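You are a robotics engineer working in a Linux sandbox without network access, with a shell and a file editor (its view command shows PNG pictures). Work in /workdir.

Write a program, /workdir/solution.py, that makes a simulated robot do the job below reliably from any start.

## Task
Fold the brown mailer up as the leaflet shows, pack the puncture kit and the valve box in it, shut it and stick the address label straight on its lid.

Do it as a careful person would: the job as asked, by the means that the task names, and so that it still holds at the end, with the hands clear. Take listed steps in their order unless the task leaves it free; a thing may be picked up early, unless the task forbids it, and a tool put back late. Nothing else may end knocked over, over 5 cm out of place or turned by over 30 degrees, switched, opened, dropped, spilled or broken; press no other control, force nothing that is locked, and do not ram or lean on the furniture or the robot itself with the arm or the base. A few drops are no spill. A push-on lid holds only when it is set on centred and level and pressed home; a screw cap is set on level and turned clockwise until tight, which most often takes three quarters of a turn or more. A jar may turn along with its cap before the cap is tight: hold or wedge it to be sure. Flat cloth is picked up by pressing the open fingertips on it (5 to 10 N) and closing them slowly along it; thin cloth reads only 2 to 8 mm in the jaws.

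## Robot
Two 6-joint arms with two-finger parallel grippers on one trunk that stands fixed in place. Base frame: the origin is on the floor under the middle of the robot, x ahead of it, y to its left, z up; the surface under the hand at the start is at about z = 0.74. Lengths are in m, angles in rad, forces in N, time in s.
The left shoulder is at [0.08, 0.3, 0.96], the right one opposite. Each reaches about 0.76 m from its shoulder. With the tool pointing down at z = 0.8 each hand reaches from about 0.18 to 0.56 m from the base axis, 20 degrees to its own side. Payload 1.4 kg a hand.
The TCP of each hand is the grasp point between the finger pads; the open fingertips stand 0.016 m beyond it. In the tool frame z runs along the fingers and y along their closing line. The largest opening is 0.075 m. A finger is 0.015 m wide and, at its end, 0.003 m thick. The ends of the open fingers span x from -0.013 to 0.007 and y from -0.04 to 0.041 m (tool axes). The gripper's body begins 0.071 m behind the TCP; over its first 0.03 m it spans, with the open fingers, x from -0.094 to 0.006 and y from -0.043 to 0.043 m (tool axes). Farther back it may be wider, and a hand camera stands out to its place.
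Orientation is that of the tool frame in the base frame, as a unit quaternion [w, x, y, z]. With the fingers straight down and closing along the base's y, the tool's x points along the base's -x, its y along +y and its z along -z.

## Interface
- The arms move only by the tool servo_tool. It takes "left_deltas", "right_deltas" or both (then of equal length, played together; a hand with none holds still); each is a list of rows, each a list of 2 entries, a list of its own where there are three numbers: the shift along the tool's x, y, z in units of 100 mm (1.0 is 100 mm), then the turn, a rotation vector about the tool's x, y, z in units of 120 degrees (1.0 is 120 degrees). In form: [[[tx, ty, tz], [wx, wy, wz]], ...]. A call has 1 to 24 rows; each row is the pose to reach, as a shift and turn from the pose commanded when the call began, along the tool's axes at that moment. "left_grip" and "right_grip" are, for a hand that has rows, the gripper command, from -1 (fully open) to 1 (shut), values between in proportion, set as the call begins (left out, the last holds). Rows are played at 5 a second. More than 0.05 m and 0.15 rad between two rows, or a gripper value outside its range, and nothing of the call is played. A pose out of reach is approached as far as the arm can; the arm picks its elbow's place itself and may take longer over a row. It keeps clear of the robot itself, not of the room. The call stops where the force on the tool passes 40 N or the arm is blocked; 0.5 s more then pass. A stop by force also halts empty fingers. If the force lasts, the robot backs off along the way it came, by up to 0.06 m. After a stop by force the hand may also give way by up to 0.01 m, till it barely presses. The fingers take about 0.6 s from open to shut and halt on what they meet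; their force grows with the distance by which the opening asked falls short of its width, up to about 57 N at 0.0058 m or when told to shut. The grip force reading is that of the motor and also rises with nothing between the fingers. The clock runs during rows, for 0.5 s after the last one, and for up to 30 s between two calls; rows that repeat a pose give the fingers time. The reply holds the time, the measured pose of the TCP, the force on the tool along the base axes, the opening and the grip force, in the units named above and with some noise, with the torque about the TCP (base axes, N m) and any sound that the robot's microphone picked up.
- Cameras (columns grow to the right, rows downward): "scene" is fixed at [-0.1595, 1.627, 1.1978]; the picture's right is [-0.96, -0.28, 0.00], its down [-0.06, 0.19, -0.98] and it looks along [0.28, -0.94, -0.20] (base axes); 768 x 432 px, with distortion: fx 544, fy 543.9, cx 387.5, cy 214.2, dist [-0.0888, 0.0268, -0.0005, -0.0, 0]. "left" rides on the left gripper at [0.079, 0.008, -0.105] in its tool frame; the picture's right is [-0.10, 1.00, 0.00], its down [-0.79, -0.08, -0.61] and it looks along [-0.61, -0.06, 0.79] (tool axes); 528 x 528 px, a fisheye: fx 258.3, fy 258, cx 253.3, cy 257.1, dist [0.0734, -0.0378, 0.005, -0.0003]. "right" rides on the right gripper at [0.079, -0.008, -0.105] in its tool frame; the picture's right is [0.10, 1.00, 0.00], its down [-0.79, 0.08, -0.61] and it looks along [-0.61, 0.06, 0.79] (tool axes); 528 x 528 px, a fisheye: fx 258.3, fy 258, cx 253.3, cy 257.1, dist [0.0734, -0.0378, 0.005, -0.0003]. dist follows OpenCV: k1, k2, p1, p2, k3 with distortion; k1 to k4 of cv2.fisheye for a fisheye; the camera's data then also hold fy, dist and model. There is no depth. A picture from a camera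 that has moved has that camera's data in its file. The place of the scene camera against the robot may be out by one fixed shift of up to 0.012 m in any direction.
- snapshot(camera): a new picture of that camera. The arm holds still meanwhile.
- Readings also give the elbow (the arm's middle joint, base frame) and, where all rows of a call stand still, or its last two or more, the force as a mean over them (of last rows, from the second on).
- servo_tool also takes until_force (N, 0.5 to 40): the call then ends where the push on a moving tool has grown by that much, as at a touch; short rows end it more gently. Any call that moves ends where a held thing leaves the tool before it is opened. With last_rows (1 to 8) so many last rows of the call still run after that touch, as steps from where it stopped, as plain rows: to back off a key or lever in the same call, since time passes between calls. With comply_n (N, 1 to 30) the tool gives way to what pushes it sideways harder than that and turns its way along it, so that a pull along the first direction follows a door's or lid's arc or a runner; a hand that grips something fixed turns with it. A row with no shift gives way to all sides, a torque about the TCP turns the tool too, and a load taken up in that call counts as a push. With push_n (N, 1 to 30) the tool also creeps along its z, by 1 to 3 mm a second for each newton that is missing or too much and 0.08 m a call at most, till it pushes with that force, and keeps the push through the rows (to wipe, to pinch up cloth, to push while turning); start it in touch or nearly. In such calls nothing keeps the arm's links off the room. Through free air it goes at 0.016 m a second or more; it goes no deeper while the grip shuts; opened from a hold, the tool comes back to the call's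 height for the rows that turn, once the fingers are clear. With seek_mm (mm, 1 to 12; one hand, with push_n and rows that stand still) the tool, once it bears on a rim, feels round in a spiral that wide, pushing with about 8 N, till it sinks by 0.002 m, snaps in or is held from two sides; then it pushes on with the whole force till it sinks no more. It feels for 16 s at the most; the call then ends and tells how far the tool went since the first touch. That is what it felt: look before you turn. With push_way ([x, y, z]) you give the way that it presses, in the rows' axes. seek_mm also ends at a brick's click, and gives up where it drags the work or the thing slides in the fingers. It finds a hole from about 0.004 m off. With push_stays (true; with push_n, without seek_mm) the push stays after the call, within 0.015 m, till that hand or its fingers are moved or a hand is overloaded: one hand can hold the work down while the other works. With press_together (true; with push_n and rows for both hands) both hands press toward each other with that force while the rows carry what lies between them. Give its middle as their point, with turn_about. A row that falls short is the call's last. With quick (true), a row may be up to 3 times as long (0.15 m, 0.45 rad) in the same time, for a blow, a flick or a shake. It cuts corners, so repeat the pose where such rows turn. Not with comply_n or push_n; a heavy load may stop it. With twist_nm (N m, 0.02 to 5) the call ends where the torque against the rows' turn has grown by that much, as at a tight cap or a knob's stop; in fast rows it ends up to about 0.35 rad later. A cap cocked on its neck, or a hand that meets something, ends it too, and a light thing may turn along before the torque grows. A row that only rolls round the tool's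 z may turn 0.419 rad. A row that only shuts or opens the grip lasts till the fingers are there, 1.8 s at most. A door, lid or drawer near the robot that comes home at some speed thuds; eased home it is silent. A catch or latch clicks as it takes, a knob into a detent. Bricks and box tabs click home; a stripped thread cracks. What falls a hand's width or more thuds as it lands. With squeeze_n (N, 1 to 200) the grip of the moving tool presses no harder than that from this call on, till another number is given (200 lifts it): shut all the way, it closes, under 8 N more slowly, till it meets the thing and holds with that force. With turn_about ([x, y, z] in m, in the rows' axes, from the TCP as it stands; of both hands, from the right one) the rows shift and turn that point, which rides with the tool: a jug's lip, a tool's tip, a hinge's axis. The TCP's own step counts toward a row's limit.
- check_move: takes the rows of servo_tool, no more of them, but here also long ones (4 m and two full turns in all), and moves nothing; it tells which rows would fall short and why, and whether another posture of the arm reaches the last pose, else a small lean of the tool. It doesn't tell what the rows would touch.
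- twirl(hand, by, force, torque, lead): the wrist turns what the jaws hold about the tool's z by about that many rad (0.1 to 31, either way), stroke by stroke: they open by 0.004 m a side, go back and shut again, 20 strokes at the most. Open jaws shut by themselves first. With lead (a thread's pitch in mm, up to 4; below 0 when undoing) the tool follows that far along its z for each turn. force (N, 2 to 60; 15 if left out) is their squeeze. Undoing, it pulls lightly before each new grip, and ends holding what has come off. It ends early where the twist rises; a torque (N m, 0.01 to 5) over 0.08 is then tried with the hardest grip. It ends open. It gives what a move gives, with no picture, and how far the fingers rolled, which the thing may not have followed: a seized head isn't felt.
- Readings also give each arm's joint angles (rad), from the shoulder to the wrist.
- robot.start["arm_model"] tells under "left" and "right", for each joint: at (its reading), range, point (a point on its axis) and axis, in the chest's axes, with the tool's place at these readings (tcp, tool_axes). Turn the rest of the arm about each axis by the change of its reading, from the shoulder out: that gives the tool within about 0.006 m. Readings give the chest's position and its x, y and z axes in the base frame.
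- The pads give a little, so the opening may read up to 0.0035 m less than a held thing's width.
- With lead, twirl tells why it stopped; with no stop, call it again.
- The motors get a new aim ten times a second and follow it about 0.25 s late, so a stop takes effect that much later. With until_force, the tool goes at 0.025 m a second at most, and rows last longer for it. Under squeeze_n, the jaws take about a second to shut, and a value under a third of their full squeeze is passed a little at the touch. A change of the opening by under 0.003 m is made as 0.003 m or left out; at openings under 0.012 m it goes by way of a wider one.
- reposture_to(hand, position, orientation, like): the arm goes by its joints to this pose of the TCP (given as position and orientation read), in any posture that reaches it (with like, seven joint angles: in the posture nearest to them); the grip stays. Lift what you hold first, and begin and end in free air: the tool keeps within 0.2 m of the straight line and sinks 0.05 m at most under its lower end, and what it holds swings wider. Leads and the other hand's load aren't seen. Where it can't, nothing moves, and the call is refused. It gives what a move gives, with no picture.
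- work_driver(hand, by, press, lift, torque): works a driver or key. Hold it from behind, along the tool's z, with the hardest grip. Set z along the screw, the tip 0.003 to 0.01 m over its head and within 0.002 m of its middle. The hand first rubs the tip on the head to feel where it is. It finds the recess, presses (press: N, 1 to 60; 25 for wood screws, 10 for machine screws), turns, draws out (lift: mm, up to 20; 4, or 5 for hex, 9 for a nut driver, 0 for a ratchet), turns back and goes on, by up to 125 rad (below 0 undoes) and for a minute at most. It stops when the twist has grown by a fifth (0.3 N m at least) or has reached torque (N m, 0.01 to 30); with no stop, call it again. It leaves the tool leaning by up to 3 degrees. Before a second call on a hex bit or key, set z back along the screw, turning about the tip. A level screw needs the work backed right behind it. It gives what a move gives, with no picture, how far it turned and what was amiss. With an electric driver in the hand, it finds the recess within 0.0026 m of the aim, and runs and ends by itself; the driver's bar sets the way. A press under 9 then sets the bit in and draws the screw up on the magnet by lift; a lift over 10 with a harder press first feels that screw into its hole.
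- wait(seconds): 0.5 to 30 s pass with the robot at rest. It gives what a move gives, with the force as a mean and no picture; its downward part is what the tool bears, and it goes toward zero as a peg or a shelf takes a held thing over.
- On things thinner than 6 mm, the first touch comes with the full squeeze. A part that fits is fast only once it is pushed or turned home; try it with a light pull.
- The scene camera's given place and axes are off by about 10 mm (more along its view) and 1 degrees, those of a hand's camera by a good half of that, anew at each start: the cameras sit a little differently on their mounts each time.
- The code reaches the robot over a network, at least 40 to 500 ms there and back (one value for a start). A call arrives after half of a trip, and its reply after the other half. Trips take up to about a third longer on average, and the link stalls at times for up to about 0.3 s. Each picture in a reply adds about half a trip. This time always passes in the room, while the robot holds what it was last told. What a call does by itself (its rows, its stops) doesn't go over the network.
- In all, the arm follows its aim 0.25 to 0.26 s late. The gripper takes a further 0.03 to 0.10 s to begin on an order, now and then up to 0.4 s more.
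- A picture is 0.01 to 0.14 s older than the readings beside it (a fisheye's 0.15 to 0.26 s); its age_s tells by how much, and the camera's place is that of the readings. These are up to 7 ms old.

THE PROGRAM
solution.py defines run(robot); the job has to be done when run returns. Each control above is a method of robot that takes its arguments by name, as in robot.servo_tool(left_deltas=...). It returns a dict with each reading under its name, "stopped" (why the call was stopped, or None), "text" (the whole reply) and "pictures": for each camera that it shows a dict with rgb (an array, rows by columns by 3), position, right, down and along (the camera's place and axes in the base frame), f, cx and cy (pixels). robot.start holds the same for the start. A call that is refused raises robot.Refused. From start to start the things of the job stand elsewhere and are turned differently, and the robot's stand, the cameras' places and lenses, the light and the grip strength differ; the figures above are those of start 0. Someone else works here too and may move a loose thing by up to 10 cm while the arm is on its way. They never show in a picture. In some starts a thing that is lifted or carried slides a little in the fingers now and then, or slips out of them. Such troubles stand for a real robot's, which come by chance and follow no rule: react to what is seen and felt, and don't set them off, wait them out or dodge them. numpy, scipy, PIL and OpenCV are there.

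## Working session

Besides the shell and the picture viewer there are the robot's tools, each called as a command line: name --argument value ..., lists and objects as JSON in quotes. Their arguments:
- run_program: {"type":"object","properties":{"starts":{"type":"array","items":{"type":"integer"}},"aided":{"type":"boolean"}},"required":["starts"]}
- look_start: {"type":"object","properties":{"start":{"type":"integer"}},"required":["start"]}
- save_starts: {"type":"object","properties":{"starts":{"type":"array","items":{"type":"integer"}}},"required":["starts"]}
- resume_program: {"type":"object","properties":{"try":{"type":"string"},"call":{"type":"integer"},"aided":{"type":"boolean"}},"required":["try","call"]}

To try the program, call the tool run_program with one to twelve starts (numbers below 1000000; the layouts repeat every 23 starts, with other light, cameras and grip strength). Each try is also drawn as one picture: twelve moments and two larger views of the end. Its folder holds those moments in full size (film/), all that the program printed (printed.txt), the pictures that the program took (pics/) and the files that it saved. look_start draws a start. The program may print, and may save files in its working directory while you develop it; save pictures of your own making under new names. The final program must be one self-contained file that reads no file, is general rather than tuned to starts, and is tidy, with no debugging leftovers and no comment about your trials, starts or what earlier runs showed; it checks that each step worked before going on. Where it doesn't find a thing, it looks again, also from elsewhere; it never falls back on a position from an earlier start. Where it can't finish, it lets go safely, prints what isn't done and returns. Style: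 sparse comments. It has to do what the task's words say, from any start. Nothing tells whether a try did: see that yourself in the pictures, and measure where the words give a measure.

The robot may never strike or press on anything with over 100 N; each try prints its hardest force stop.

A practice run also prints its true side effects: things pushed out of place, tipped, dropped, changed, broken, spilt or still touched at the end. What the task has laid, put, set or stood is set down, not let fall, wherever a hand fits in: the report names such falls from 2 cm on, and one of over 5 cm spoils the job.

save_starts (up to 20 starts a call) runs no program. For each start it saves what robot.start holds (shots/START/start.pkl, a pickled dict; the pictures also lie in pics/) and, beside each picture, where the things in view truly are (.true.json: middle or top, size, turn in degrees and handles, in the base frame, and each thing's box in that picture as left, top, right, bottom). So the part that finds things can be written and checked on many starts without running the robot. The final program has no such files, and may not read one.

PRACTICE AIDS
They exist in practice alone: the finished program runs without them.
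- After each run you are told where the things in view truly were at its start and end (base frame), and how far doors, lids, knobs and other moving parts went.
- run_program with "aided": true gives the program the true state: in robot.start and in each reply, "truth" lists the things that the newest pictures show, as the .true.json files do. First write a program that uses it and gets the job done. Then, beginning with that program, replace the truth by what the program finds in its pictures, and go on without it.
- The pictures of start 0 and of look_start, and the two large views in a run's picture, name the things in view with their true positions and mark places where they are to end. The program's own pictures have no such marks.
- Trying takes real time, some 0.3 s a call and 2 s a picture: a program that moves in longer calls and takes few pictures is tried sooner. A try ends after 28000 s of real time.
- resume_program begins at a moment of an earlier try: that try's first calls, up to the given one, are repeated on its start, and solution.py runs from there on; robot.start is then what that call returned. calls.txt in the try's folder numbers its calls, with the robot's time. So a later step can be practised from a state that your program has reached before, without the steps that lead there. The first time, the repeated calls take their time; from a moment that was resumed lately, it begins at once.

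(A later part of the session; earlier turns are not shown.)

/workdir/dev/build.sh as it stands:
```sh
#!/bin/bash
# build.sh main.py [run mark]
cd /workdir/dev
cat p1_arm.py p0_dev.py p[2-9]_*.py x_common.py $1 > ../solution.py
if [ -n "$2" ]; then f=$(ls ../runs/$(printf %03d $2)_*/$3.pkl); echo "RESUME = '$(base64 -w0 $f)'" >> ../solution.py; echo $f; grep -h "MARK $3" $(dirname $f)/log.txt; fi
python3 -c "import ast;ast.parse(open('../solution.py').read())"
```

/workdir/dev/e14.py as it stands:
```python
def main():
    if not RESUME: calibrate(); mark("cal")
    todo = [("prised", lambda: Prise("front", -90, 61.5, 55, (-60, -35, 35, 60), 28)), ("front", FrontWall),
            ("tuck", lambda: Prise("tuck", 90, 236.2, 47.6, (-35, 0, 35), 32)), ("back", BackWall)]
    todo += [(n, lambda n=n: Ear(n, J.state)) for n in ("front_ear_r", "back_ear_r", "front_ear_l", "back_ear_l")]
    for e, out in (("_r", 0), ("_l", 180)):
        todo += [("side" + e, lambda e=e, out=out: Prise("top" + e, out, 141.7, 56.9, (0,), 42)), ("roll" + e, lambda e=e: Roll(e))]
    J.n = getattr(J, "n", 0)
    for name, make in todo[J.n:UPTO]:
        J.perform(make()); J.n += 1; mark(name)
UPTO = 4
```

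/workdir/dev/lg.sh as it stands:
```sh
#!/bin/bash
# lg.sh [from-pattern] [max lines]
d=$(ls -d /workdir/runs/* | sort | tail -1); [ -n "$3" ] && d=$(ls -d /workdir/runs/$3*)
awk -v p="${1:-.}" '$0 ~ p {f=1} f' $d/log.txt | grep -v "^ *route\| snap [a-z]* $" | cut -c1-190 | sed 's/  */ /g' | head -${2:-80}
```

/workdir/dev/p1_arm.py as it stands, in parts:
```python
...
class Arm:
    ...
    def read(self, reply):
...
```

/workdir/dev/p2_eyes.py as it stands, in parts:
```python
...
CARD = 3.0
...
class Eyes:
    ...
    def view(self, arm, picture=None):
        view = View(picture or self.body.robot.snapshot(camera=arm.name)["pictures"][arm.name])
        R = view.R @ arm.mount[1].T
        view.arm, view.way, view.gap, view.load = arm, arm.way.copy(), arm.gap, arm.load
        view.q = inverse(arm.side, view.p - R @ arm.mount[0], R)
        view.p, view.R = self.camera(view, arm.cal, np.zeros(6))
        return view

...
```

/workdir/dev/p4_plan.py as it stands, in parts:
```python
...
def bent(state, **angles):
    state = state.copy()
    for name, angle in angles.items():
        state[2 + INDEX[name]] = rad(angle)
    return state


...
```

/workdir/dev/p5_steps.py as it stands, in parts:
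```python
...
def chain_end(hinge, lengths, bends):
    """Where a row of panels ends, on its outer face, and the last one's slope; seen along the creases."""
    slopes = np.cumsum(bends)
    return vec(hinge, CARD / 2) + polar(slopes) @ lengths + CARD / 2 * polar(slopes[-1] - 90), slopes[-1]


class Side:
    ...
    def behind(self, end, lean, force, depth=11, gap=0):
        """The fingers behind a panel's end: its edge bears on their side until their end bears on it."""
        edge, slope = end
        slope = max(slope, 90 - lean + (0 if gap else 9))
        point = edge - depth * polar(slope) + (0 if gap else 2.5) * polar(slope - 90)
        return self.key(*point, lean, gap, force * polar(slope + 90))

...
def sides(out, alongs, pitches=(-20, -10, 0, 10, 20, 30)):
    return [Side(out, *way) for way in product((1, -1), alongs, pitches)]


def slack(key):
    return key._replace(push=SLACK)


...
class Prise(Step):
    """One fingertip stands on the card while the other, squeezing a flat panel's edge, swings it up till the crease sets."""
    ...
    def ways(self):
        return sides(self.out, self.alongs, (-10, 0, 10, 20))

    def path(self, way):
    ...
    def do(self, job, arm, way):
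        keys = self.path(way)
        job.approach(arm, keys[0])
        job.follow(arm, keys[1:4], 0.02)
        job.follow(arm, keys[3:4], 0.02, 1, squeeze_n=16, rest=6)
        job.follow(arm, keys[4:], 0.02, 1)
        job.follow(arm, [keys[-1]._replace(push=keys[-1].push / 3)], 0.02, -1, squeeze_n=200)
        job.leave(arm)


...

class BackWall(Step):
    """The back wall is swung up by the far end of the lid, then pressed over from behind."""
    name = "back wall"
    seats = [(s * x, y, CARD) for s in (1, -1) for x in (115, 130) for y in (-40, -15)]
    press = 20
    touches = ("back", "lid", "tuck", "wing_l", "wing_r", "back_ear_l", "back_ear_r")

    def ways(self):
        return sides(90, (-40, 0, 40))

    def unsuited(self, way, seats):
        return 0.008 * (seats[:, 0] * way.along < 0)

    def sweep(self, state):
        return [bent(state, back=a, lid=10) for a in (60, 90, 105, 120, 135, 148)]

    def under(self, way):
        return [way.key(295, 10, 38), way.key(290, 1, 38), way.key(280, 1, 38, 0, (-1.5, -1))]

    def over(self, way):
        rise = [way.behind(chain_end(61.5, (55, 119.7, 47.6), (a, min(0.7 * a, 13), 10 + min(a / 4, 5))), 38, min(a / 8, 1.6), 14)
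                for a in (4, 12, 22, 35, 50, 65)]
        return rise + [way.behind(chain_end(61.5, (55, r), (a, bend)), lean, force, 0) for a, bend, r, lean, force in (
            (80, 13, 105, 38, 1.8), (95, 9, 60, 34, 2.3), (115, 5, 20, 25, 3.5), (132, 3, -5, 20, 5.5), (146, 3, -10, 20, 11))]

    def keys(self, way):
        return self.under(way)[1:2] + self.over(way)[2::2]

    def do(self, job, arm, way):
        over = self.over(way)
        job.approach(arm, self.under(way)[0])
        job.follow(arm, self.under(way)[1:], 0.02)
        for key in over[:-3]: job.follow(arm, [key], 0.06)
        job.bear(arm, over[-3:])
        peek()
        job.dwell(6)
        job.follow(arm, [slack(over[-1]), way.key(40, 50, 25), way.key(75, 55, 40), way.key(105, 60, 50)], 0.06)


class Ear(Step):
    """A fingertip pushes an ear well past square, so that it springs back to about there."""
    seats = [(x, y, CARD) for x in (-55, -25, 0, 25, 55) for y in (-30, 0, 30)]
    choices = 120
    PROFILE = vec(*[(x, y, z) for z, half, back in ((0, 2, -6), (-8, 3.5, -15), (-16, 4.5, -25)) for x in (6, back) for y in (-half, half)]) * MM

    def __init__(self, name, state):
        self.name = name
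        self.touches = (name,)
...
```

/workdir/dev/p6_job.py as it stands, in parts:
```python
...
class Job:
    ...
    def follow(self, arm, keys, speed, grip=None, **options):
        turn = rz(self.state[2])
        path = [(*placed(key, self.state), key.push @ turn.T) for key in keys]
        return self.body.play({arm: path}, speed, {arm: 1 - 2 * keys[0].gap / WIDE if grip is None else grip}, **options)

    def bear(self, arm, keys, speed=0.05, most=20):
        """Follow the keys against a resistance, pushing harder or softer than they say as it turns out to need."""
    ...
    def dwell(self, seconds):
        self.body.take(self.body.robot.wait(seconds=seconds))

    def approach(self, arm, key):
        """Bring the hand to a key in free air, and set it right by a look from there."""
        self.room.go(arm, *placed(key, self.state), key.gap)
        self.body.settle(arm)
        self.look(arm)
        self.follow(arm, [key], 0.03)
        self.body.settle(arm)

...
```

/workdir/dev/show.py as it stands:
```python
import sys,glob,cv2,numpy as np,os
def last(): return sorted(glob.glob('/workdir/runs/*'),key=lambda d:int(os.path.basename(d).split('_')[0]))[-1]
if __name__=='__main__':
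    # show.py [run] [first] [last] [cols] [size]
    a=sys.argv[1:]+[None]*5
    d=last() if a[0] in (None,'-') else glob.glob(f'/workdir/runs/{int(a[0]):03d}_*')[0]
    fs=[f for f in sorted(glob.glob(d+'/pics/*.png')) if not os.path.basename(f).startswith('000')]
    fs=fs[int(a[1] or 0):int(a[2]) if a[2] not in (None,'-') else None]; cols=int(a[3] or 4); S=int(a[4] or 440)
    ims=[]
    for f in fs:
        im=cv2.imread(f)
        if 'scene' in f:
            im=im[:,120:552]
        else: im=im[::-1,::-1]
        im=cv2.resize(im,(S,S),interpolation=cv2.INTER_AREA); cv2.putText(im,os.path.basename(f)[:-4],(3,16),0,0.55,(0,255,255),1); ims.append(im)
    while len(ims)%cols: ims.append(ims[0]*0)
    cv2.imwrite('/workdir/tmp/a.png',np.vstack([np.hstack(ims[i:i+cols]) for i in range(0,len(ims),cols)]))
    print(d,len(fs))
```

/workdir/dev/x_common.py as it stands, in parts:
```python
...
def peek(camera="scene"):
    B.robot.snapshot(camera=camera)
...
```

```bash
cd /workdir/dev && ./lg.sh "MARK cal" 130
```

```text
MARK cal 18
PLAN front 24.9 right {'flip': -1, 'along': 35, 'pitch': 0}
19 l [-317.5 193.8 231.1] e [-0.2 -2. 1.1] F [2. 1. 0.] g 0.0/44 
20 r [ 129.4 -192.8 118.3] e [ 94.4 -108.9 106.9] F [1. 1. 0.] g 74.4/0 w[ -1.3 1.8 -66.3] 
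21 r [ 34.2 -86.5 10.3] e [-0.8 -2.6 -1.1] F [ 1. -1. 2.] g 74.4/0 
22 r [ 35.5 -81.4 12.1] e [0.5 2.5 0.7] F [-0. -2. 1.] g 74.4/0 
23 r [ 35.3 -82.4 11.9] e [0.3 1.5 0.5] F [ 1. 1. -0.] g 74.4/0 
 fit 91 off [-6.3 2.2] 1.4 {}
25 r [ 35.1 -83.7 10.9] e [ 0.1 0.2 -0.6] F [ 0. 2. -1.] g 74.4/0 
26 r [ 37.9 -81.8 3. ] e [2.9 2.2 1.6] F [-1. 3. 32.] g 74.4/0 
27 r [ 38.1 -81.3 3.1] e [3.1 2.6 1.6] F [-2. 1. 31.] g 67.0/17 mailer=(389, -19, 741, -42, 0)
28 r [ 36.8 -83.7 21.5] e [ 1.8 -5.4 7. ] F [-1. -6. 29.] g 64.8/13 w[-1.7 -1.5 1.1] front=29
29 r [ 35.5 -84.2 20.6] e [ 0.5 -6. 6.2] F [ 1. -0. 11.] g 74.4/0 w[-2. -1.1 1.1] front=8
30 r [ 35.2 -76.3 32.8] e [ 0.2 2. -1.6] F [ 0. 0. -1.] g 74.7/0 
 SYNC {'front': 8}
MARK prised 31
PLAN front wall 26.1 right ({'flip': 1, 'along': 35, 'pitch': 0}, 'seat', array([-44.4, 36. , 4.8]), 'z', [0.34, -0.47, -0.81], 'x', [-0.94, -0.17, -0.3])
32 r [ 132.7 -200.5 161.4] e [ 7.5 117.3 -68.6] F [3. 2. 0.] g 74.7/0 w[-5.1 8.5 66.6] 
33 r [ 123.8 -317. 230. ] e [-1.4 0.8 -0. ] F [1. 1. 0.] g 74.7/0 
34 l [-40.4 39.5 18.6] e [4. 3.5 3.8] F [-0. 0. 1.] g 0.0/44 
35 l [-46.5 35.8 13. ] e [-2.2 -0.2 -1.8] F [-0. 0. 1.] g 0.0/45 
36 l [-44.7 36.2 14.4] e [-0.3 0.2 -0.3] F [ 0. -0. -2.] g 0.0/44 
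 fit 154 off [-7.4 2.6] 1.6 {}
38 l [-45.8 35.3 13.2] e [-1.5 -0.7 -1.6] F [ 1. 1. -1.] g 0.0/44 
39 l [-44.2 25. 8.6] e [ 0.2 -11. 3.9] F [ 1. 3. 26.] g 0.0/44 w[-4.7 -0.9 -0.5] 
40 r [ 34.6 -93.5 29.3] e [-0.4 0. 0.6] F [-1. -2. 2.] g 74.7/0 
 fit 168 off [-6.4 3.7] 1.5 {}
42 r [ 33. -94. 27.9] e [-2. -0.4 -0.8] F [-1. -2. 1.] g 74.7/0 
43 r [ 34.4 -83.9 19.2] e [-0.6 -3.4 -0.5] F [-0. -6. 3.] g 74.7/1 
44 r [ 34.4 -83.1 25. ] e [-0.6 -7.3 -3.1] F [ 1. -6. -2.] g 75.1/1 w[-1.8 0.3 -0.6] front=16
 bear 5.0
45 r [ 40.7 -70.4 39.5] e [5.7 0.5 0.9] F [ 3. -6. -3.] g 75.1/2 mailer=(393, -17, 741, -39, 0) front=36
 bear 6.8
46 r [ 40.2 -54.9 54.6] e [5.2 8.6 6. ] F [ 0. -2. -5.] g 75.1/2 w[ 1.6 -1.5 -0.3] mailer=(393, -17, 742, -39, 0) front=59
 bear 6.7
47 r [ 40.4 -48.7 60.6] e [5.4 3.6 3. ] F [ 0. -3. -5.] g 75.1/1 w[ 0.5 -1.3 -0.5] mailer=(393, -17, 742, -38, 0) front=67
 bear 5.7
48 r [ 40. -37. 64.5] e [5. 1.1 1.1] F [ 1. -6. -0.] g 75.1/1 mailer=(393, -17, 741, -38, 0) front=80
 bear 4.2
49 r [ 39.4 -20.8 65.5] e [4.4 2.1 1.7] F [ 0. -6. 2.] g 75.1/1 front=100
 bear 4.0
50 r [38.9 -5.2 61.4] e [3.9 3.1 2.3] F [-1. -6. 1.] g 74.7/1 front=119
 bear 3.7
51 r [38.3 4.4 54.9] e [3.3 3.4 2.4] F [ 1. -3. 2.] g 74.7/0 front=134
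 bear 3.0
52 r [37.9 8.6 51.4] e [2.9 2. 5.3] F [ 1. -6. 8.] g 74.7/0 front=140 front_ear_r=-12 front_ear_l=-12
 bear 7.4
54 r [ 34.3 -78.1 68.1] e [-0.7 -0.6 -0.7] F [ 1. 1. -0.] g 74.7/0 front=84 front_ear_r=-1 front_ear_l=-1
 SYNC {'front': 84}
56 r [ 99.9 -330. 231.4] e [-0.9 -0.1 1.4] F [-1. 1. -1.] g 74.7/0 front=83
57 l [-46.4 34.3 25.2] e [-1.3 -0.8 0.5] F [ 0. 0. -1.] g 0.0/44 
MARK front 57
PLAN tuck 23.3 left {'flip': -1, 'along': 35, 'pitch': 10}
58 l [-28.8 248. 11.6] e [ 0.3 -3.3 -0.9] F [-3. -1. 0.] g 75.1/0 
59 l [-30.3 250.8 11.3] e [-1.2 -0.5 -1.2] F [-3. -2. 0.] g 75.1/0 
 fit 120 off [-6.4 3.5] 0.7 {}
61 l [-29.8 252.2 11.9] e [-0.7 0.9 -0.6] F [-4. -2. 0.] g 75.1/0 
62 l [-26.6 252.9 0.7] e [ 2.5 1.5 -1.8] F [ 4. 0. 29.] g 74.7/0 mailer=(393, -17, 742, -38, 0)
63 l [-28. 252.1 -2.1] e [ 1.1 0.8 -4.6] F [ 0. -1. 28.] g 69.2/14 mailer=(394, -15, 742, -38, 0)
64 l [-24.3 249.9 17.7] e [4.8 5.1 2.6] F [ 3. 5. 26.] g 64.8/11 w[ 3. -0.3 -0.3] tuck=34
65 l [-27.5 250.8 18.8] e [1.6 5.9 3.7] F [ 1. 2. 10.] g 74.4/0 w[ 3.5 -0.1 0.1] tuck=11
66 l [-28.5 243.9 32.1] e [ 0.6 -0.9 -3. ] F [-1. -0. -1.] g 74.7/0 mailer=(393, -16, 742, -38, 0)
 SYNC {'front': 82, 'tuck': 11}
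MARK tuck 67
PLAN back wall 20.1 left ({'flip': -1, 'along': 40, 'pitch': 30}, 'seat', array([131.9, -10.4, 6.3]), 'z', [-0.38, 0.64, -0.66], 'x', [-0.32, -0.77, -0.56])
68 l [-303.7 215.8 229.8] e [ 0.9 0.9 -0.2] F [1. 0. 1.] g 74.7/0 
69 r [129.7 -11.3 13.7] e [-2.2 -0.9 -2.6] F [-0. -1. 1.] g 0.0/41 
70 r [131.2 -10.9 16.1] e [-0.7 -0.5 -0.2] F [-2. -1. 0.] g 0.0/40 
 fit 69 off [-6.5 2.1] 0.9 {}
72 r [130.7 -11.6 14.7] e [-1.2 -1.2 -1.6] F [ 2. 2. -1.] g 0.0/40 
73 r [129. -5.7 13.8] e [-2.9 4.7 7.5] F [ 2. 0. 22.] g 0.0/41 w[3.2 1.9 0.7] 
74 l [-32.5 300.9 10.9] e [ 2.3 4.1 -1.4] F [ 0. -0. 1.] g 0.0/41 
75 l [-38.5 293.9 3.7] e [-3.7 -3. -8.6] F [ 3. 3. -1.] g 0.0/42 
76 l [-35.3 296.3 11.7] e [-0.5 -0.6 -0.6] F [-1. 0. -1.] g 0.0/42 
 fit 100 off [-3.1 1.7] 0.6 {}
78 l [-33.4 298.2 19.7] e [1.4 1.4 7.3] F [-3. -5. 0.] g 0.0/42 
79 l [-32.5 298.8 12.8] e [2.3 2. 0.4] F [-5. -5. 2.] g 0.0/42 
80 l [-36.9 294.3 7.2] e [-2.1 -2.5 -5.2] F [-1. -1. -1.] g 0.0/42 
81 l [-36.6 285.6 2.2] e [-1.8 3.8 -1.2] F [1. 5. 1.] g 0.0/42 
82 l [-37.8 283.5 13.6] e [-3. 5.3 -8. ] F [-0. 3. -1.] g 0.0/42 tuck=13 lid=2 back=1
83 l [-37.8 271.7 63.7] e [-3. 6.4 -4.8] F [ 1. 6. -1.] g 0.0/41 w[1.3 0.6 0.6] tuck=18 lid=9 back=8
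84 l [-37.6 245.3 110.7] e [-2.8 5.8 -4.5] F [1. 5. 0.] g 0.0/42 w[1.2 0.5 0.9] tuck=22 lid=18 back=14
85 l [-36.3 208.7 146.9] e [-1.5 1.4 -5.6] F [3. 5. 1.] g 0.0/42 tuck=21 lid=32 back=18
86 l [-36.1 164.1 180.2] e [-1.3 0.2 -4.5] F [ 3. 3. -1.] g 0.0/42 tuck=20 lid=40 back=28
87 l [-37.4 108.2 201.2] e [-2.6 -5.5 -3.4] F [1. 1. 0.] g 0.0/41 back=6 lid=14 tuck=13
88 l [-39.5 63.7 160.5] e [-4.7 -7.7 -2.6] F [ 2. 2. -0.] g 0.0/41 w[-1.1 1.2 -0.6] 
89 l [-41.9 38.2 115.3] e [-7.1 -9.6 -2.7] F [0. 1. 0.] g 0.0/42 w[-1.5 1.4 -0.4] 
90 l [-46. 20.8 66.8] e [-11.2 -12.2 -6.6] F [-0. 0. 1.] g 0.0/42 w[-1.6 2.5 -0.6] 
 bear 3.5
91 l [-46.3 24. 36.9] e [-11.5 -8.1 -7.6] F [-0. 0. 0.] g 0.0/42 w[-1. 1.9 -0.4] 
 bear 2.5
92 l [-59.1 16.5 16.3] e [-24.3 -11. -17.1] F [1. 1. 1.] g 0.0/42 w[-1.2 4.7 -0.5] 
 bear 5.5
95 l [-36.6 105.7 60.5] e [-1.8 -1.6 -1.5] F [-1. -2. 1.] g 0.0/41 
 SYNC {'front': 82, 'back': 6, 'lid': 14, 'tuck': 13}
97 l [-305.7 213.1 227. ] e [-1. -1.8 -3. ] F [1. 2. 1.] g 0.0/42 
98 r [133.6 -11.6 24.5] e [ 1.9 -0.8 -1.8] F [ 0. -1. -2.] g 0.0/41 
MARK back 98
```

```bash
cd /workdir/dev && python3 - <<'E'
s=open('p5_steps.py').read()
a=s.index("class BackWall(Step)"); b=s.index("class Ear(Step)")
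s=s[:a]+'''class BackWall(Step):
    """The hand passes under the raised lid, and pushes the back wall over from behind."""
    name = "back wall"
    seats = [(s * x, y, CARD) for s in (1, -1) for x in (115, 130) for y in (-40, -15)]
    press = 22
    touches = ("back", "lid", "tuck", "wing_l", "wing_r", "back_ear_l", "back_ear_r")

    def ways(self):
        return sides(90, (-45, 0, 45))

    def unsuited(self, way, seats):
        return 0.008 * (seats[:, 0] * way.along < 0)

    def sweep(self, state):
        return [bent(state, back=a) for a in (60, 90, 105, 120, 135, 146)]

    def under(self, way):
        return [way.key(u, z, 52, 0, push) for u, z, push in ((232, 8, (0, 0)), (200, 5, (0, 0)), (150, 5, (-1, 0.5)), (104, 8, (-1.5, 1)),
                                                              (86, 25, (-2, 1)))]

    def over(self, way):
        return [way.behind(chain_end(61.5, [55], [a]), lean, force)
                for a, lean, force in ((72, 52, 4), (90, 42, 5), (110, 32, 5), (130, 25, 5), (146, 25, 10))]

    def keys(self, way):
        return self.under(way)[::2] + self.over(way)[::2]

    def do(self, job, arm, way):
        over = self.over(way)
        job.approach(arm, self.under(way)[0])
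        for key in self.under(way)[1:]: job.follow(arm, [key], 0.06)
        peek()
        job.bear(arm, over)
        peek()
        job.dwell(6)
        job.follow(arm, [slack(key) for key in over[:0:-1]] + [way.key(105, 45, 48)], 0.06)


'''+s[b:]
s=s.replace("""        return sides(self.out, self.alongs, (-10, 0, 10, 20))
""","""        return sides(self.out, self.alongs, (-10, 0, 10, 20))
""")
s=s.replace("""        job.follow(arm, keys[4:], 0.02, 1)
""","""        for key in keys[4:]: job.follow(arm, [key], 0.02, 1)
        peek(); job.eyes.view(arm)
""")
open('p5_steps.py','w').write(s)
s=open('e14.py').read()
s=s.replace('("tuck", lambda: Prise("tuck", 90, 236.2, 47.6, (-35, 0, 35), 32))','("notch", lambda: Prise("back", 90, 61.5, 53.5, (-86, 86), 60))')
open('e14.py','w').write(s)
E
./build.sh e14.py 31 front; sed -i 's/J.n = getattr(J, "n", 0)/J.n = getattr(J, "n", 0)/' e14.py
```

```text
../runs/031_start13/front.pkl
MARK front 57
```

resume_program --try "runs/031_start13" --call 57 --aided true

```text
start 13: the program ran to its end; ended at 218 s after 45 calls; force stops 0; side effects: none; picture: runs/032_start13/film.png
truly, at the start (base frame, m): brown mailer middle [0.39, -0.017, 0.741], turned -42.0 degrees; puncture kit middle [0.247, 0.293, 0.748], turned 168.0 degrees; brown mailer inside top [0.393, -0.014, 0.743], turned -42.0 degrees; valve box middle [0.396, 0.38, 0.748], turned 95.0 degrees; address label middle [0.316, -0.325, 0.815], turned -114.0 degrees; brown mailer front wall middle [0.331, -0.083, 0.741], turned to 0.0 degrees (shut 90.0, open 0.0); brown mailer right front ear middle [0.412, -0.154, 0.741], turned to -0.0 degrees (shut 90.0, open 0.0); brown mailer left front ear middle [0.252, -0.012, 0.741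], turned to -0.0 degrees (shut 90.0, open 0.0); brown mailer left back ear middle [0.368, 0.12, 0.741], turned to 0.0 degrees (shut 90.0, open 0.0); brown mailer left lid wing middle [0.44, 0.177, 0.741], turned to 0.0 degrees (shut 90.0, open 0.0); brown mailer left inner wall middle [0.261, 0.097, 0.741], turned to 0.0 degrees (shut 90.0, open 0.0); brown mailer right outer wall middle [0.473, -0.091, 0.741], turned to 0.0 degrees (shut 90.0, open 0.0); brown mailer left wall top middle [0.284, 0.077, 0.741], turned to 0.0 degrees (shut 90.0, open 0.0); brown mailer left outer wall middle [0.307, 0.057, 0.741], turned to 0.0 degrees (shut 90.0, open 0.0); brown mailer right wall top middle [0.496, -0.111, 0.741], turned to 0.0 degrees (shut 90.0, open 0.0); label feeder middle [0.34, -0.335, 0.777], turned -114.0 degrees
truly, at the end (base frame, m): brown mailer middle [0.395, -0.015, 0.742], turned -38.0 degrees; puncture kit middle [0.247, 0.293, 0.748], turned 168.0 degrees; brown mailer inside top [0.397, -0.012, 0.743], turned -38.0 degrees; valve box middle [0.396, 0.38, 0.748], turned 95.0 degrees; address label middle [0.316, -0.325, 0.815], turned -114.0 degrees; brown mailer right wall top middle [0.506, -0.103, 0.742], turned to 0.4 degrees (shut 90.0, open 0.0); brown mailer right outer wall middle [0.482, -0.083, 0.742], turned to -0.0 degrees (shut 90.0, open 0.0); brown mailer right front ear middle [0.439, -0.132, 0.768], turned to -0.7 degrees (shut 90.0, open 0.0); brown mailer right inner wall middle [0.53, -0.121, 0.742], turned to -0.0 degrees (shut 90.0, open 0.0); brown mailer right back ear middle [0.533, -0.012, 0.744], turned to 0.0 degrees (shut 90.0, open 0.0); brown mailer front wall middle [0.355, -0.066, 0.768], turned to 83.3 degrees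 (shut 90.0, open 0.0); brown mailer back wall middle [0.45, 0.055, 0.745], turned to 6.4 degrees (shut 90.0, open 0.0); brown mailer right lid wing middle [0.577, 0.068, 0.752], turned to 0.0 degrees (shut 90.0, open 0.0); brown mailer lid middle [0.503, 0.123, 0.752], turned to -2.3 degrees (shut 90.0, open 0.0); brown mailer left front ear middle [0.27, 0.0, 0.768], turned to -0.7 degrees (shut 90.0, open 0.0); brown mailer left outer wall middle [0.307, 0.054, 0.742], turned to 0.0 degrees (shut 90.0, open 0.0)
truly, parts that move: brown mailer front wall turns from 90 (shut) to 0 (open) degrees: 0 at the start, 0 to 141.3 on the way, 83.3 at the end; brown mailer right front ear turns from 90 (shut) to 0 (open) degrees: -0 at the start, -14 to -0 on the way, -0.7 at the end; brown mailer left front ear turns from 90 (shut) to 0 (open) degrees: -0 at the start, -14 to -0 on the way, -0.7 at the end; brown mailer left back ear turns from 90 (shut) to 0 (open) degrees: 0 at the start, 0 to 4.3 on the way, 0.9 at the end; brown mailer left lid wing turns from 90 (shut) to 0 (open) degrees: 0 at the start, 0 to 0.1 on the way, 0.1 at the end; brown mailer left inner wall turns from 90 (shut) to 0 (open) degrees: 0 at the start, 0 to 0 on the way, -0 at the end; brown mailer right outer wall turns from 90 (shut) to 0 (open) degrees: 0 at the start, 0 to 0 on the way, -0 at the end; brown mailer left wall top turns from 90 (shut) to 0 (open) degrees: 0 at the start, 0 to 0 on the way, 0 at the end
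mark notch 76
mark back 102
```

```bash
cd /workdir/dev && ./lg.sh . 130; python3 show.py - 0 - 4 440
```

```text
PLAN back 24.8 left {'flip': -1, 'along': 86, 'pitch': 0}
58 l [-89.8 81.6 9.5] e [-3.8 -0.9 -2. ] F [-0. -0. 1.] g 75.1/0 mailer=(393, -16, 742, -38, 0)
59 l [-89.3 82.2 9.3] e [-3.3 -0.2 -2.1] F [-2. -1. 0.] g 75.1/0 
60 l [-86.9 80.7 11.4] e [-0.9 -1.8 -0. ] F [-2. 0. 1.] g 75.1/0 
 fit 148 off [-8.1 1.5] 0.6 {}
62 l [-86.7 81.6 10.5] e [-0.7 -0.9 -1. ] F [2. 1. 0.] g 75.1/0 
63 l [-88.1 78.9 2.1] e [-2.1 -3.6 0.7] F [ 2. -0. 29.] g 75.1/0 
64 l [-88.6 78.9 1.6] e [-2.6 -3.6 0.2] F [ 2. -0. 29.] g 71.0/13 mailer=(394, -15, 742, -39, 0)
65 l [-87.2 78.4 2.2] e [-1.2 -1.6 0.7] F [ 3. 6. 29.] g 71.0/13 
66 l [-87.2 78.7 7. ] e [-1.2 -0.9 0.9] F [ 3. 6. 28.] g 70.7/10 back_ear_l=2 back=10
67 l [-87.4 78.2 12.7] e [-1.4 -0.2 2.1] F [-0. 6. 28.] g 69.6/12 w[ 0.6 1.2 -0.6] mailer=(394, -15, 742, -38, 0) back_ear_l=4 back=21
68 l [-86.4 77.4 19.8] e [-0.4 1. 4.9] F [ 1. 5. 28.] g 66.2/11 w[ 2.3 1.1 -0.5] back=33
69 l [-87. 68. 18.6] e [-1. -5.7 -0.1] F [ 0. 2. 26.] g 37.7/0 w[ 2.5 0.6 -0.8] back_ear_l=1 back=7 lid=-2
70 l [-87.4 55.7 11. ] e [ -1.4 -14.7 -11. ] F [ 2. -3. 20.] g 0.0/44 mailer=(395, -14, 742, -39, 0)
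71 l [-87.7 54.5 13. ] e [ -1.7 -12.1 -11.7] F [-0. 1. 20.] g 0.0/44 w[ 1.3 -0.4 -1. ] 
74 l [-87.5 72.3 34.7] e [-1.5 5.7 10.1] F [ 0. 0. 10.] g 74.4/0 w[ 6.1 1.4 -2.5] 
75 l [-81.1 64.3 45.9] e [ 4.9 -2.3 1.2] F [ 0. -0. -1.] g 75.1/0 w[ 1.4 -0.5 -1. ] mailer=(395, -15, 742, -38, 0)
 SYNC {'front': 82, 'back': 7}
MARK notch 76
PLAN back wall 19.9 left ({'flip': -1, 'along': 45, 'pitch': 30}, 'seat', array([131.9, -10.4, 6.3]), 'z', [-0.38, 0.64, -0.66], 'x', [-0.32, -0.77, -0.56])
77 l [-304. 212. 230.4] e [ 1.6 -0.8 0.4] F [1. 1. 1.] g 75.1/0 
78 r [132.5 -10.4 16. ] e [ 0.6 0. -0.4] F [1. 0. 1.] g 0.0/40 
 fit 67 off [-7.3 3. ] 0.9 {}
80 r [132.9 -8.7 17.4] e [1. 1.7 1. ] F [1. 1. 0.] g 0.0/41 
81 r [128.3 -2.7 14.3] e [-3.6 7.7 8. ] F [ 2. -2. 24.] g 0.0/41 w[3.3 2. 0.8] 
82 l [-37.3 234.5 10.8] e [2.5 0.2 0.9] F [-2. -5. 2.] g 0.0/44 back=5
83 l [-38.9 233. 8.3] e [ 0.9 -1.4 -1.6] F [ 2. 2. -2.] g 0.0/44 lid=-3 back=4
 fit 71 off [-4.9 4.6] 1.3 {'lid': (0, -3)}
85 l [-35.5 233.5 11.7] e [ 4.3 -0.9 1.8] F [-3. -4. 2.] g 0.0/44 
86 l [-40.6 233.4 8.8] e [-0.8 -1. -1. ] F [1. 0. 1.] g 0.0/44 
87 l [-41.4 203.9 4.5] e [-1.6 1.6 -2.4] F [ 2. 3. -1.] g 0.0/44 lid=-4 tuck=1 back=2
88 l [-42.3 152.6 6.1] e [-2.5 0.2 -0.8] F [ 2. 1. -1.] g 0.0/45 lid=-3 back=3
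89 l [-44.6 101.1 9.9] e [-4.8 -5.3 0.1] F [ 2. 2. -2.] g 0.0/45 w[-1.4 1. -0.1] back=6 lid=-2
90 l [-44. 81.1 28.2] e [-4.2 -7.3 1.4] F [ 1. 2. -1.] g 0.0/44 w[-1.7 0.9 -0.6] 
92 l [-46.8 68.8 43.2] e [ -7. -12.5 -0.8] F [ 2. 1. -0.] g 0.0/45 w[-2.3 2. -0.9] 
 bear 4.0
93 l [-45.4 58.9 45.8] e [-5.6 -8.6 -2. ] F [ 1. 1. -0.] g 0.0/44 w[-2. 1.5 -0.8] 
 bear 2.3
94 l [-43.6 50.7 43.5] e [-3.8 -1.1 -3.2] F [ 3. 2. -1.] g 0.0/44 
 bear 0.5
95 l [-43.5 38.8 37.2] e [-3.7 1.3 -3.3] F [ 3. 1. -1.] g 0.0/45 
 bear 0.0
96 l [-58.5 20.3 18. ] e [-18.7 -8.2 -14.1] F [-2. 1. 2.] g 0.0/44 w[-1.2 3.9 -0.8] 
 bear 4.8
99 l [-40.5 108. 45.8] e [-0.6 0.7 -1.2] F [-1. -2. 1.] g 0.0/45 
 SYNC {'front': 81, 'back': 5, 'lid': -2}
101 l [-306.4 213.6 230.3] e [-0.8 0.8 0.3] F [2. 1. 0.] g 0.0/44 
102 r [127.7 -10.4 24.9] e [-2.9 0.3 -1.6] F [-0. -1. -1.] g 0.0/41 
MARK back 102
/workdir/runs/032_start13 9
```

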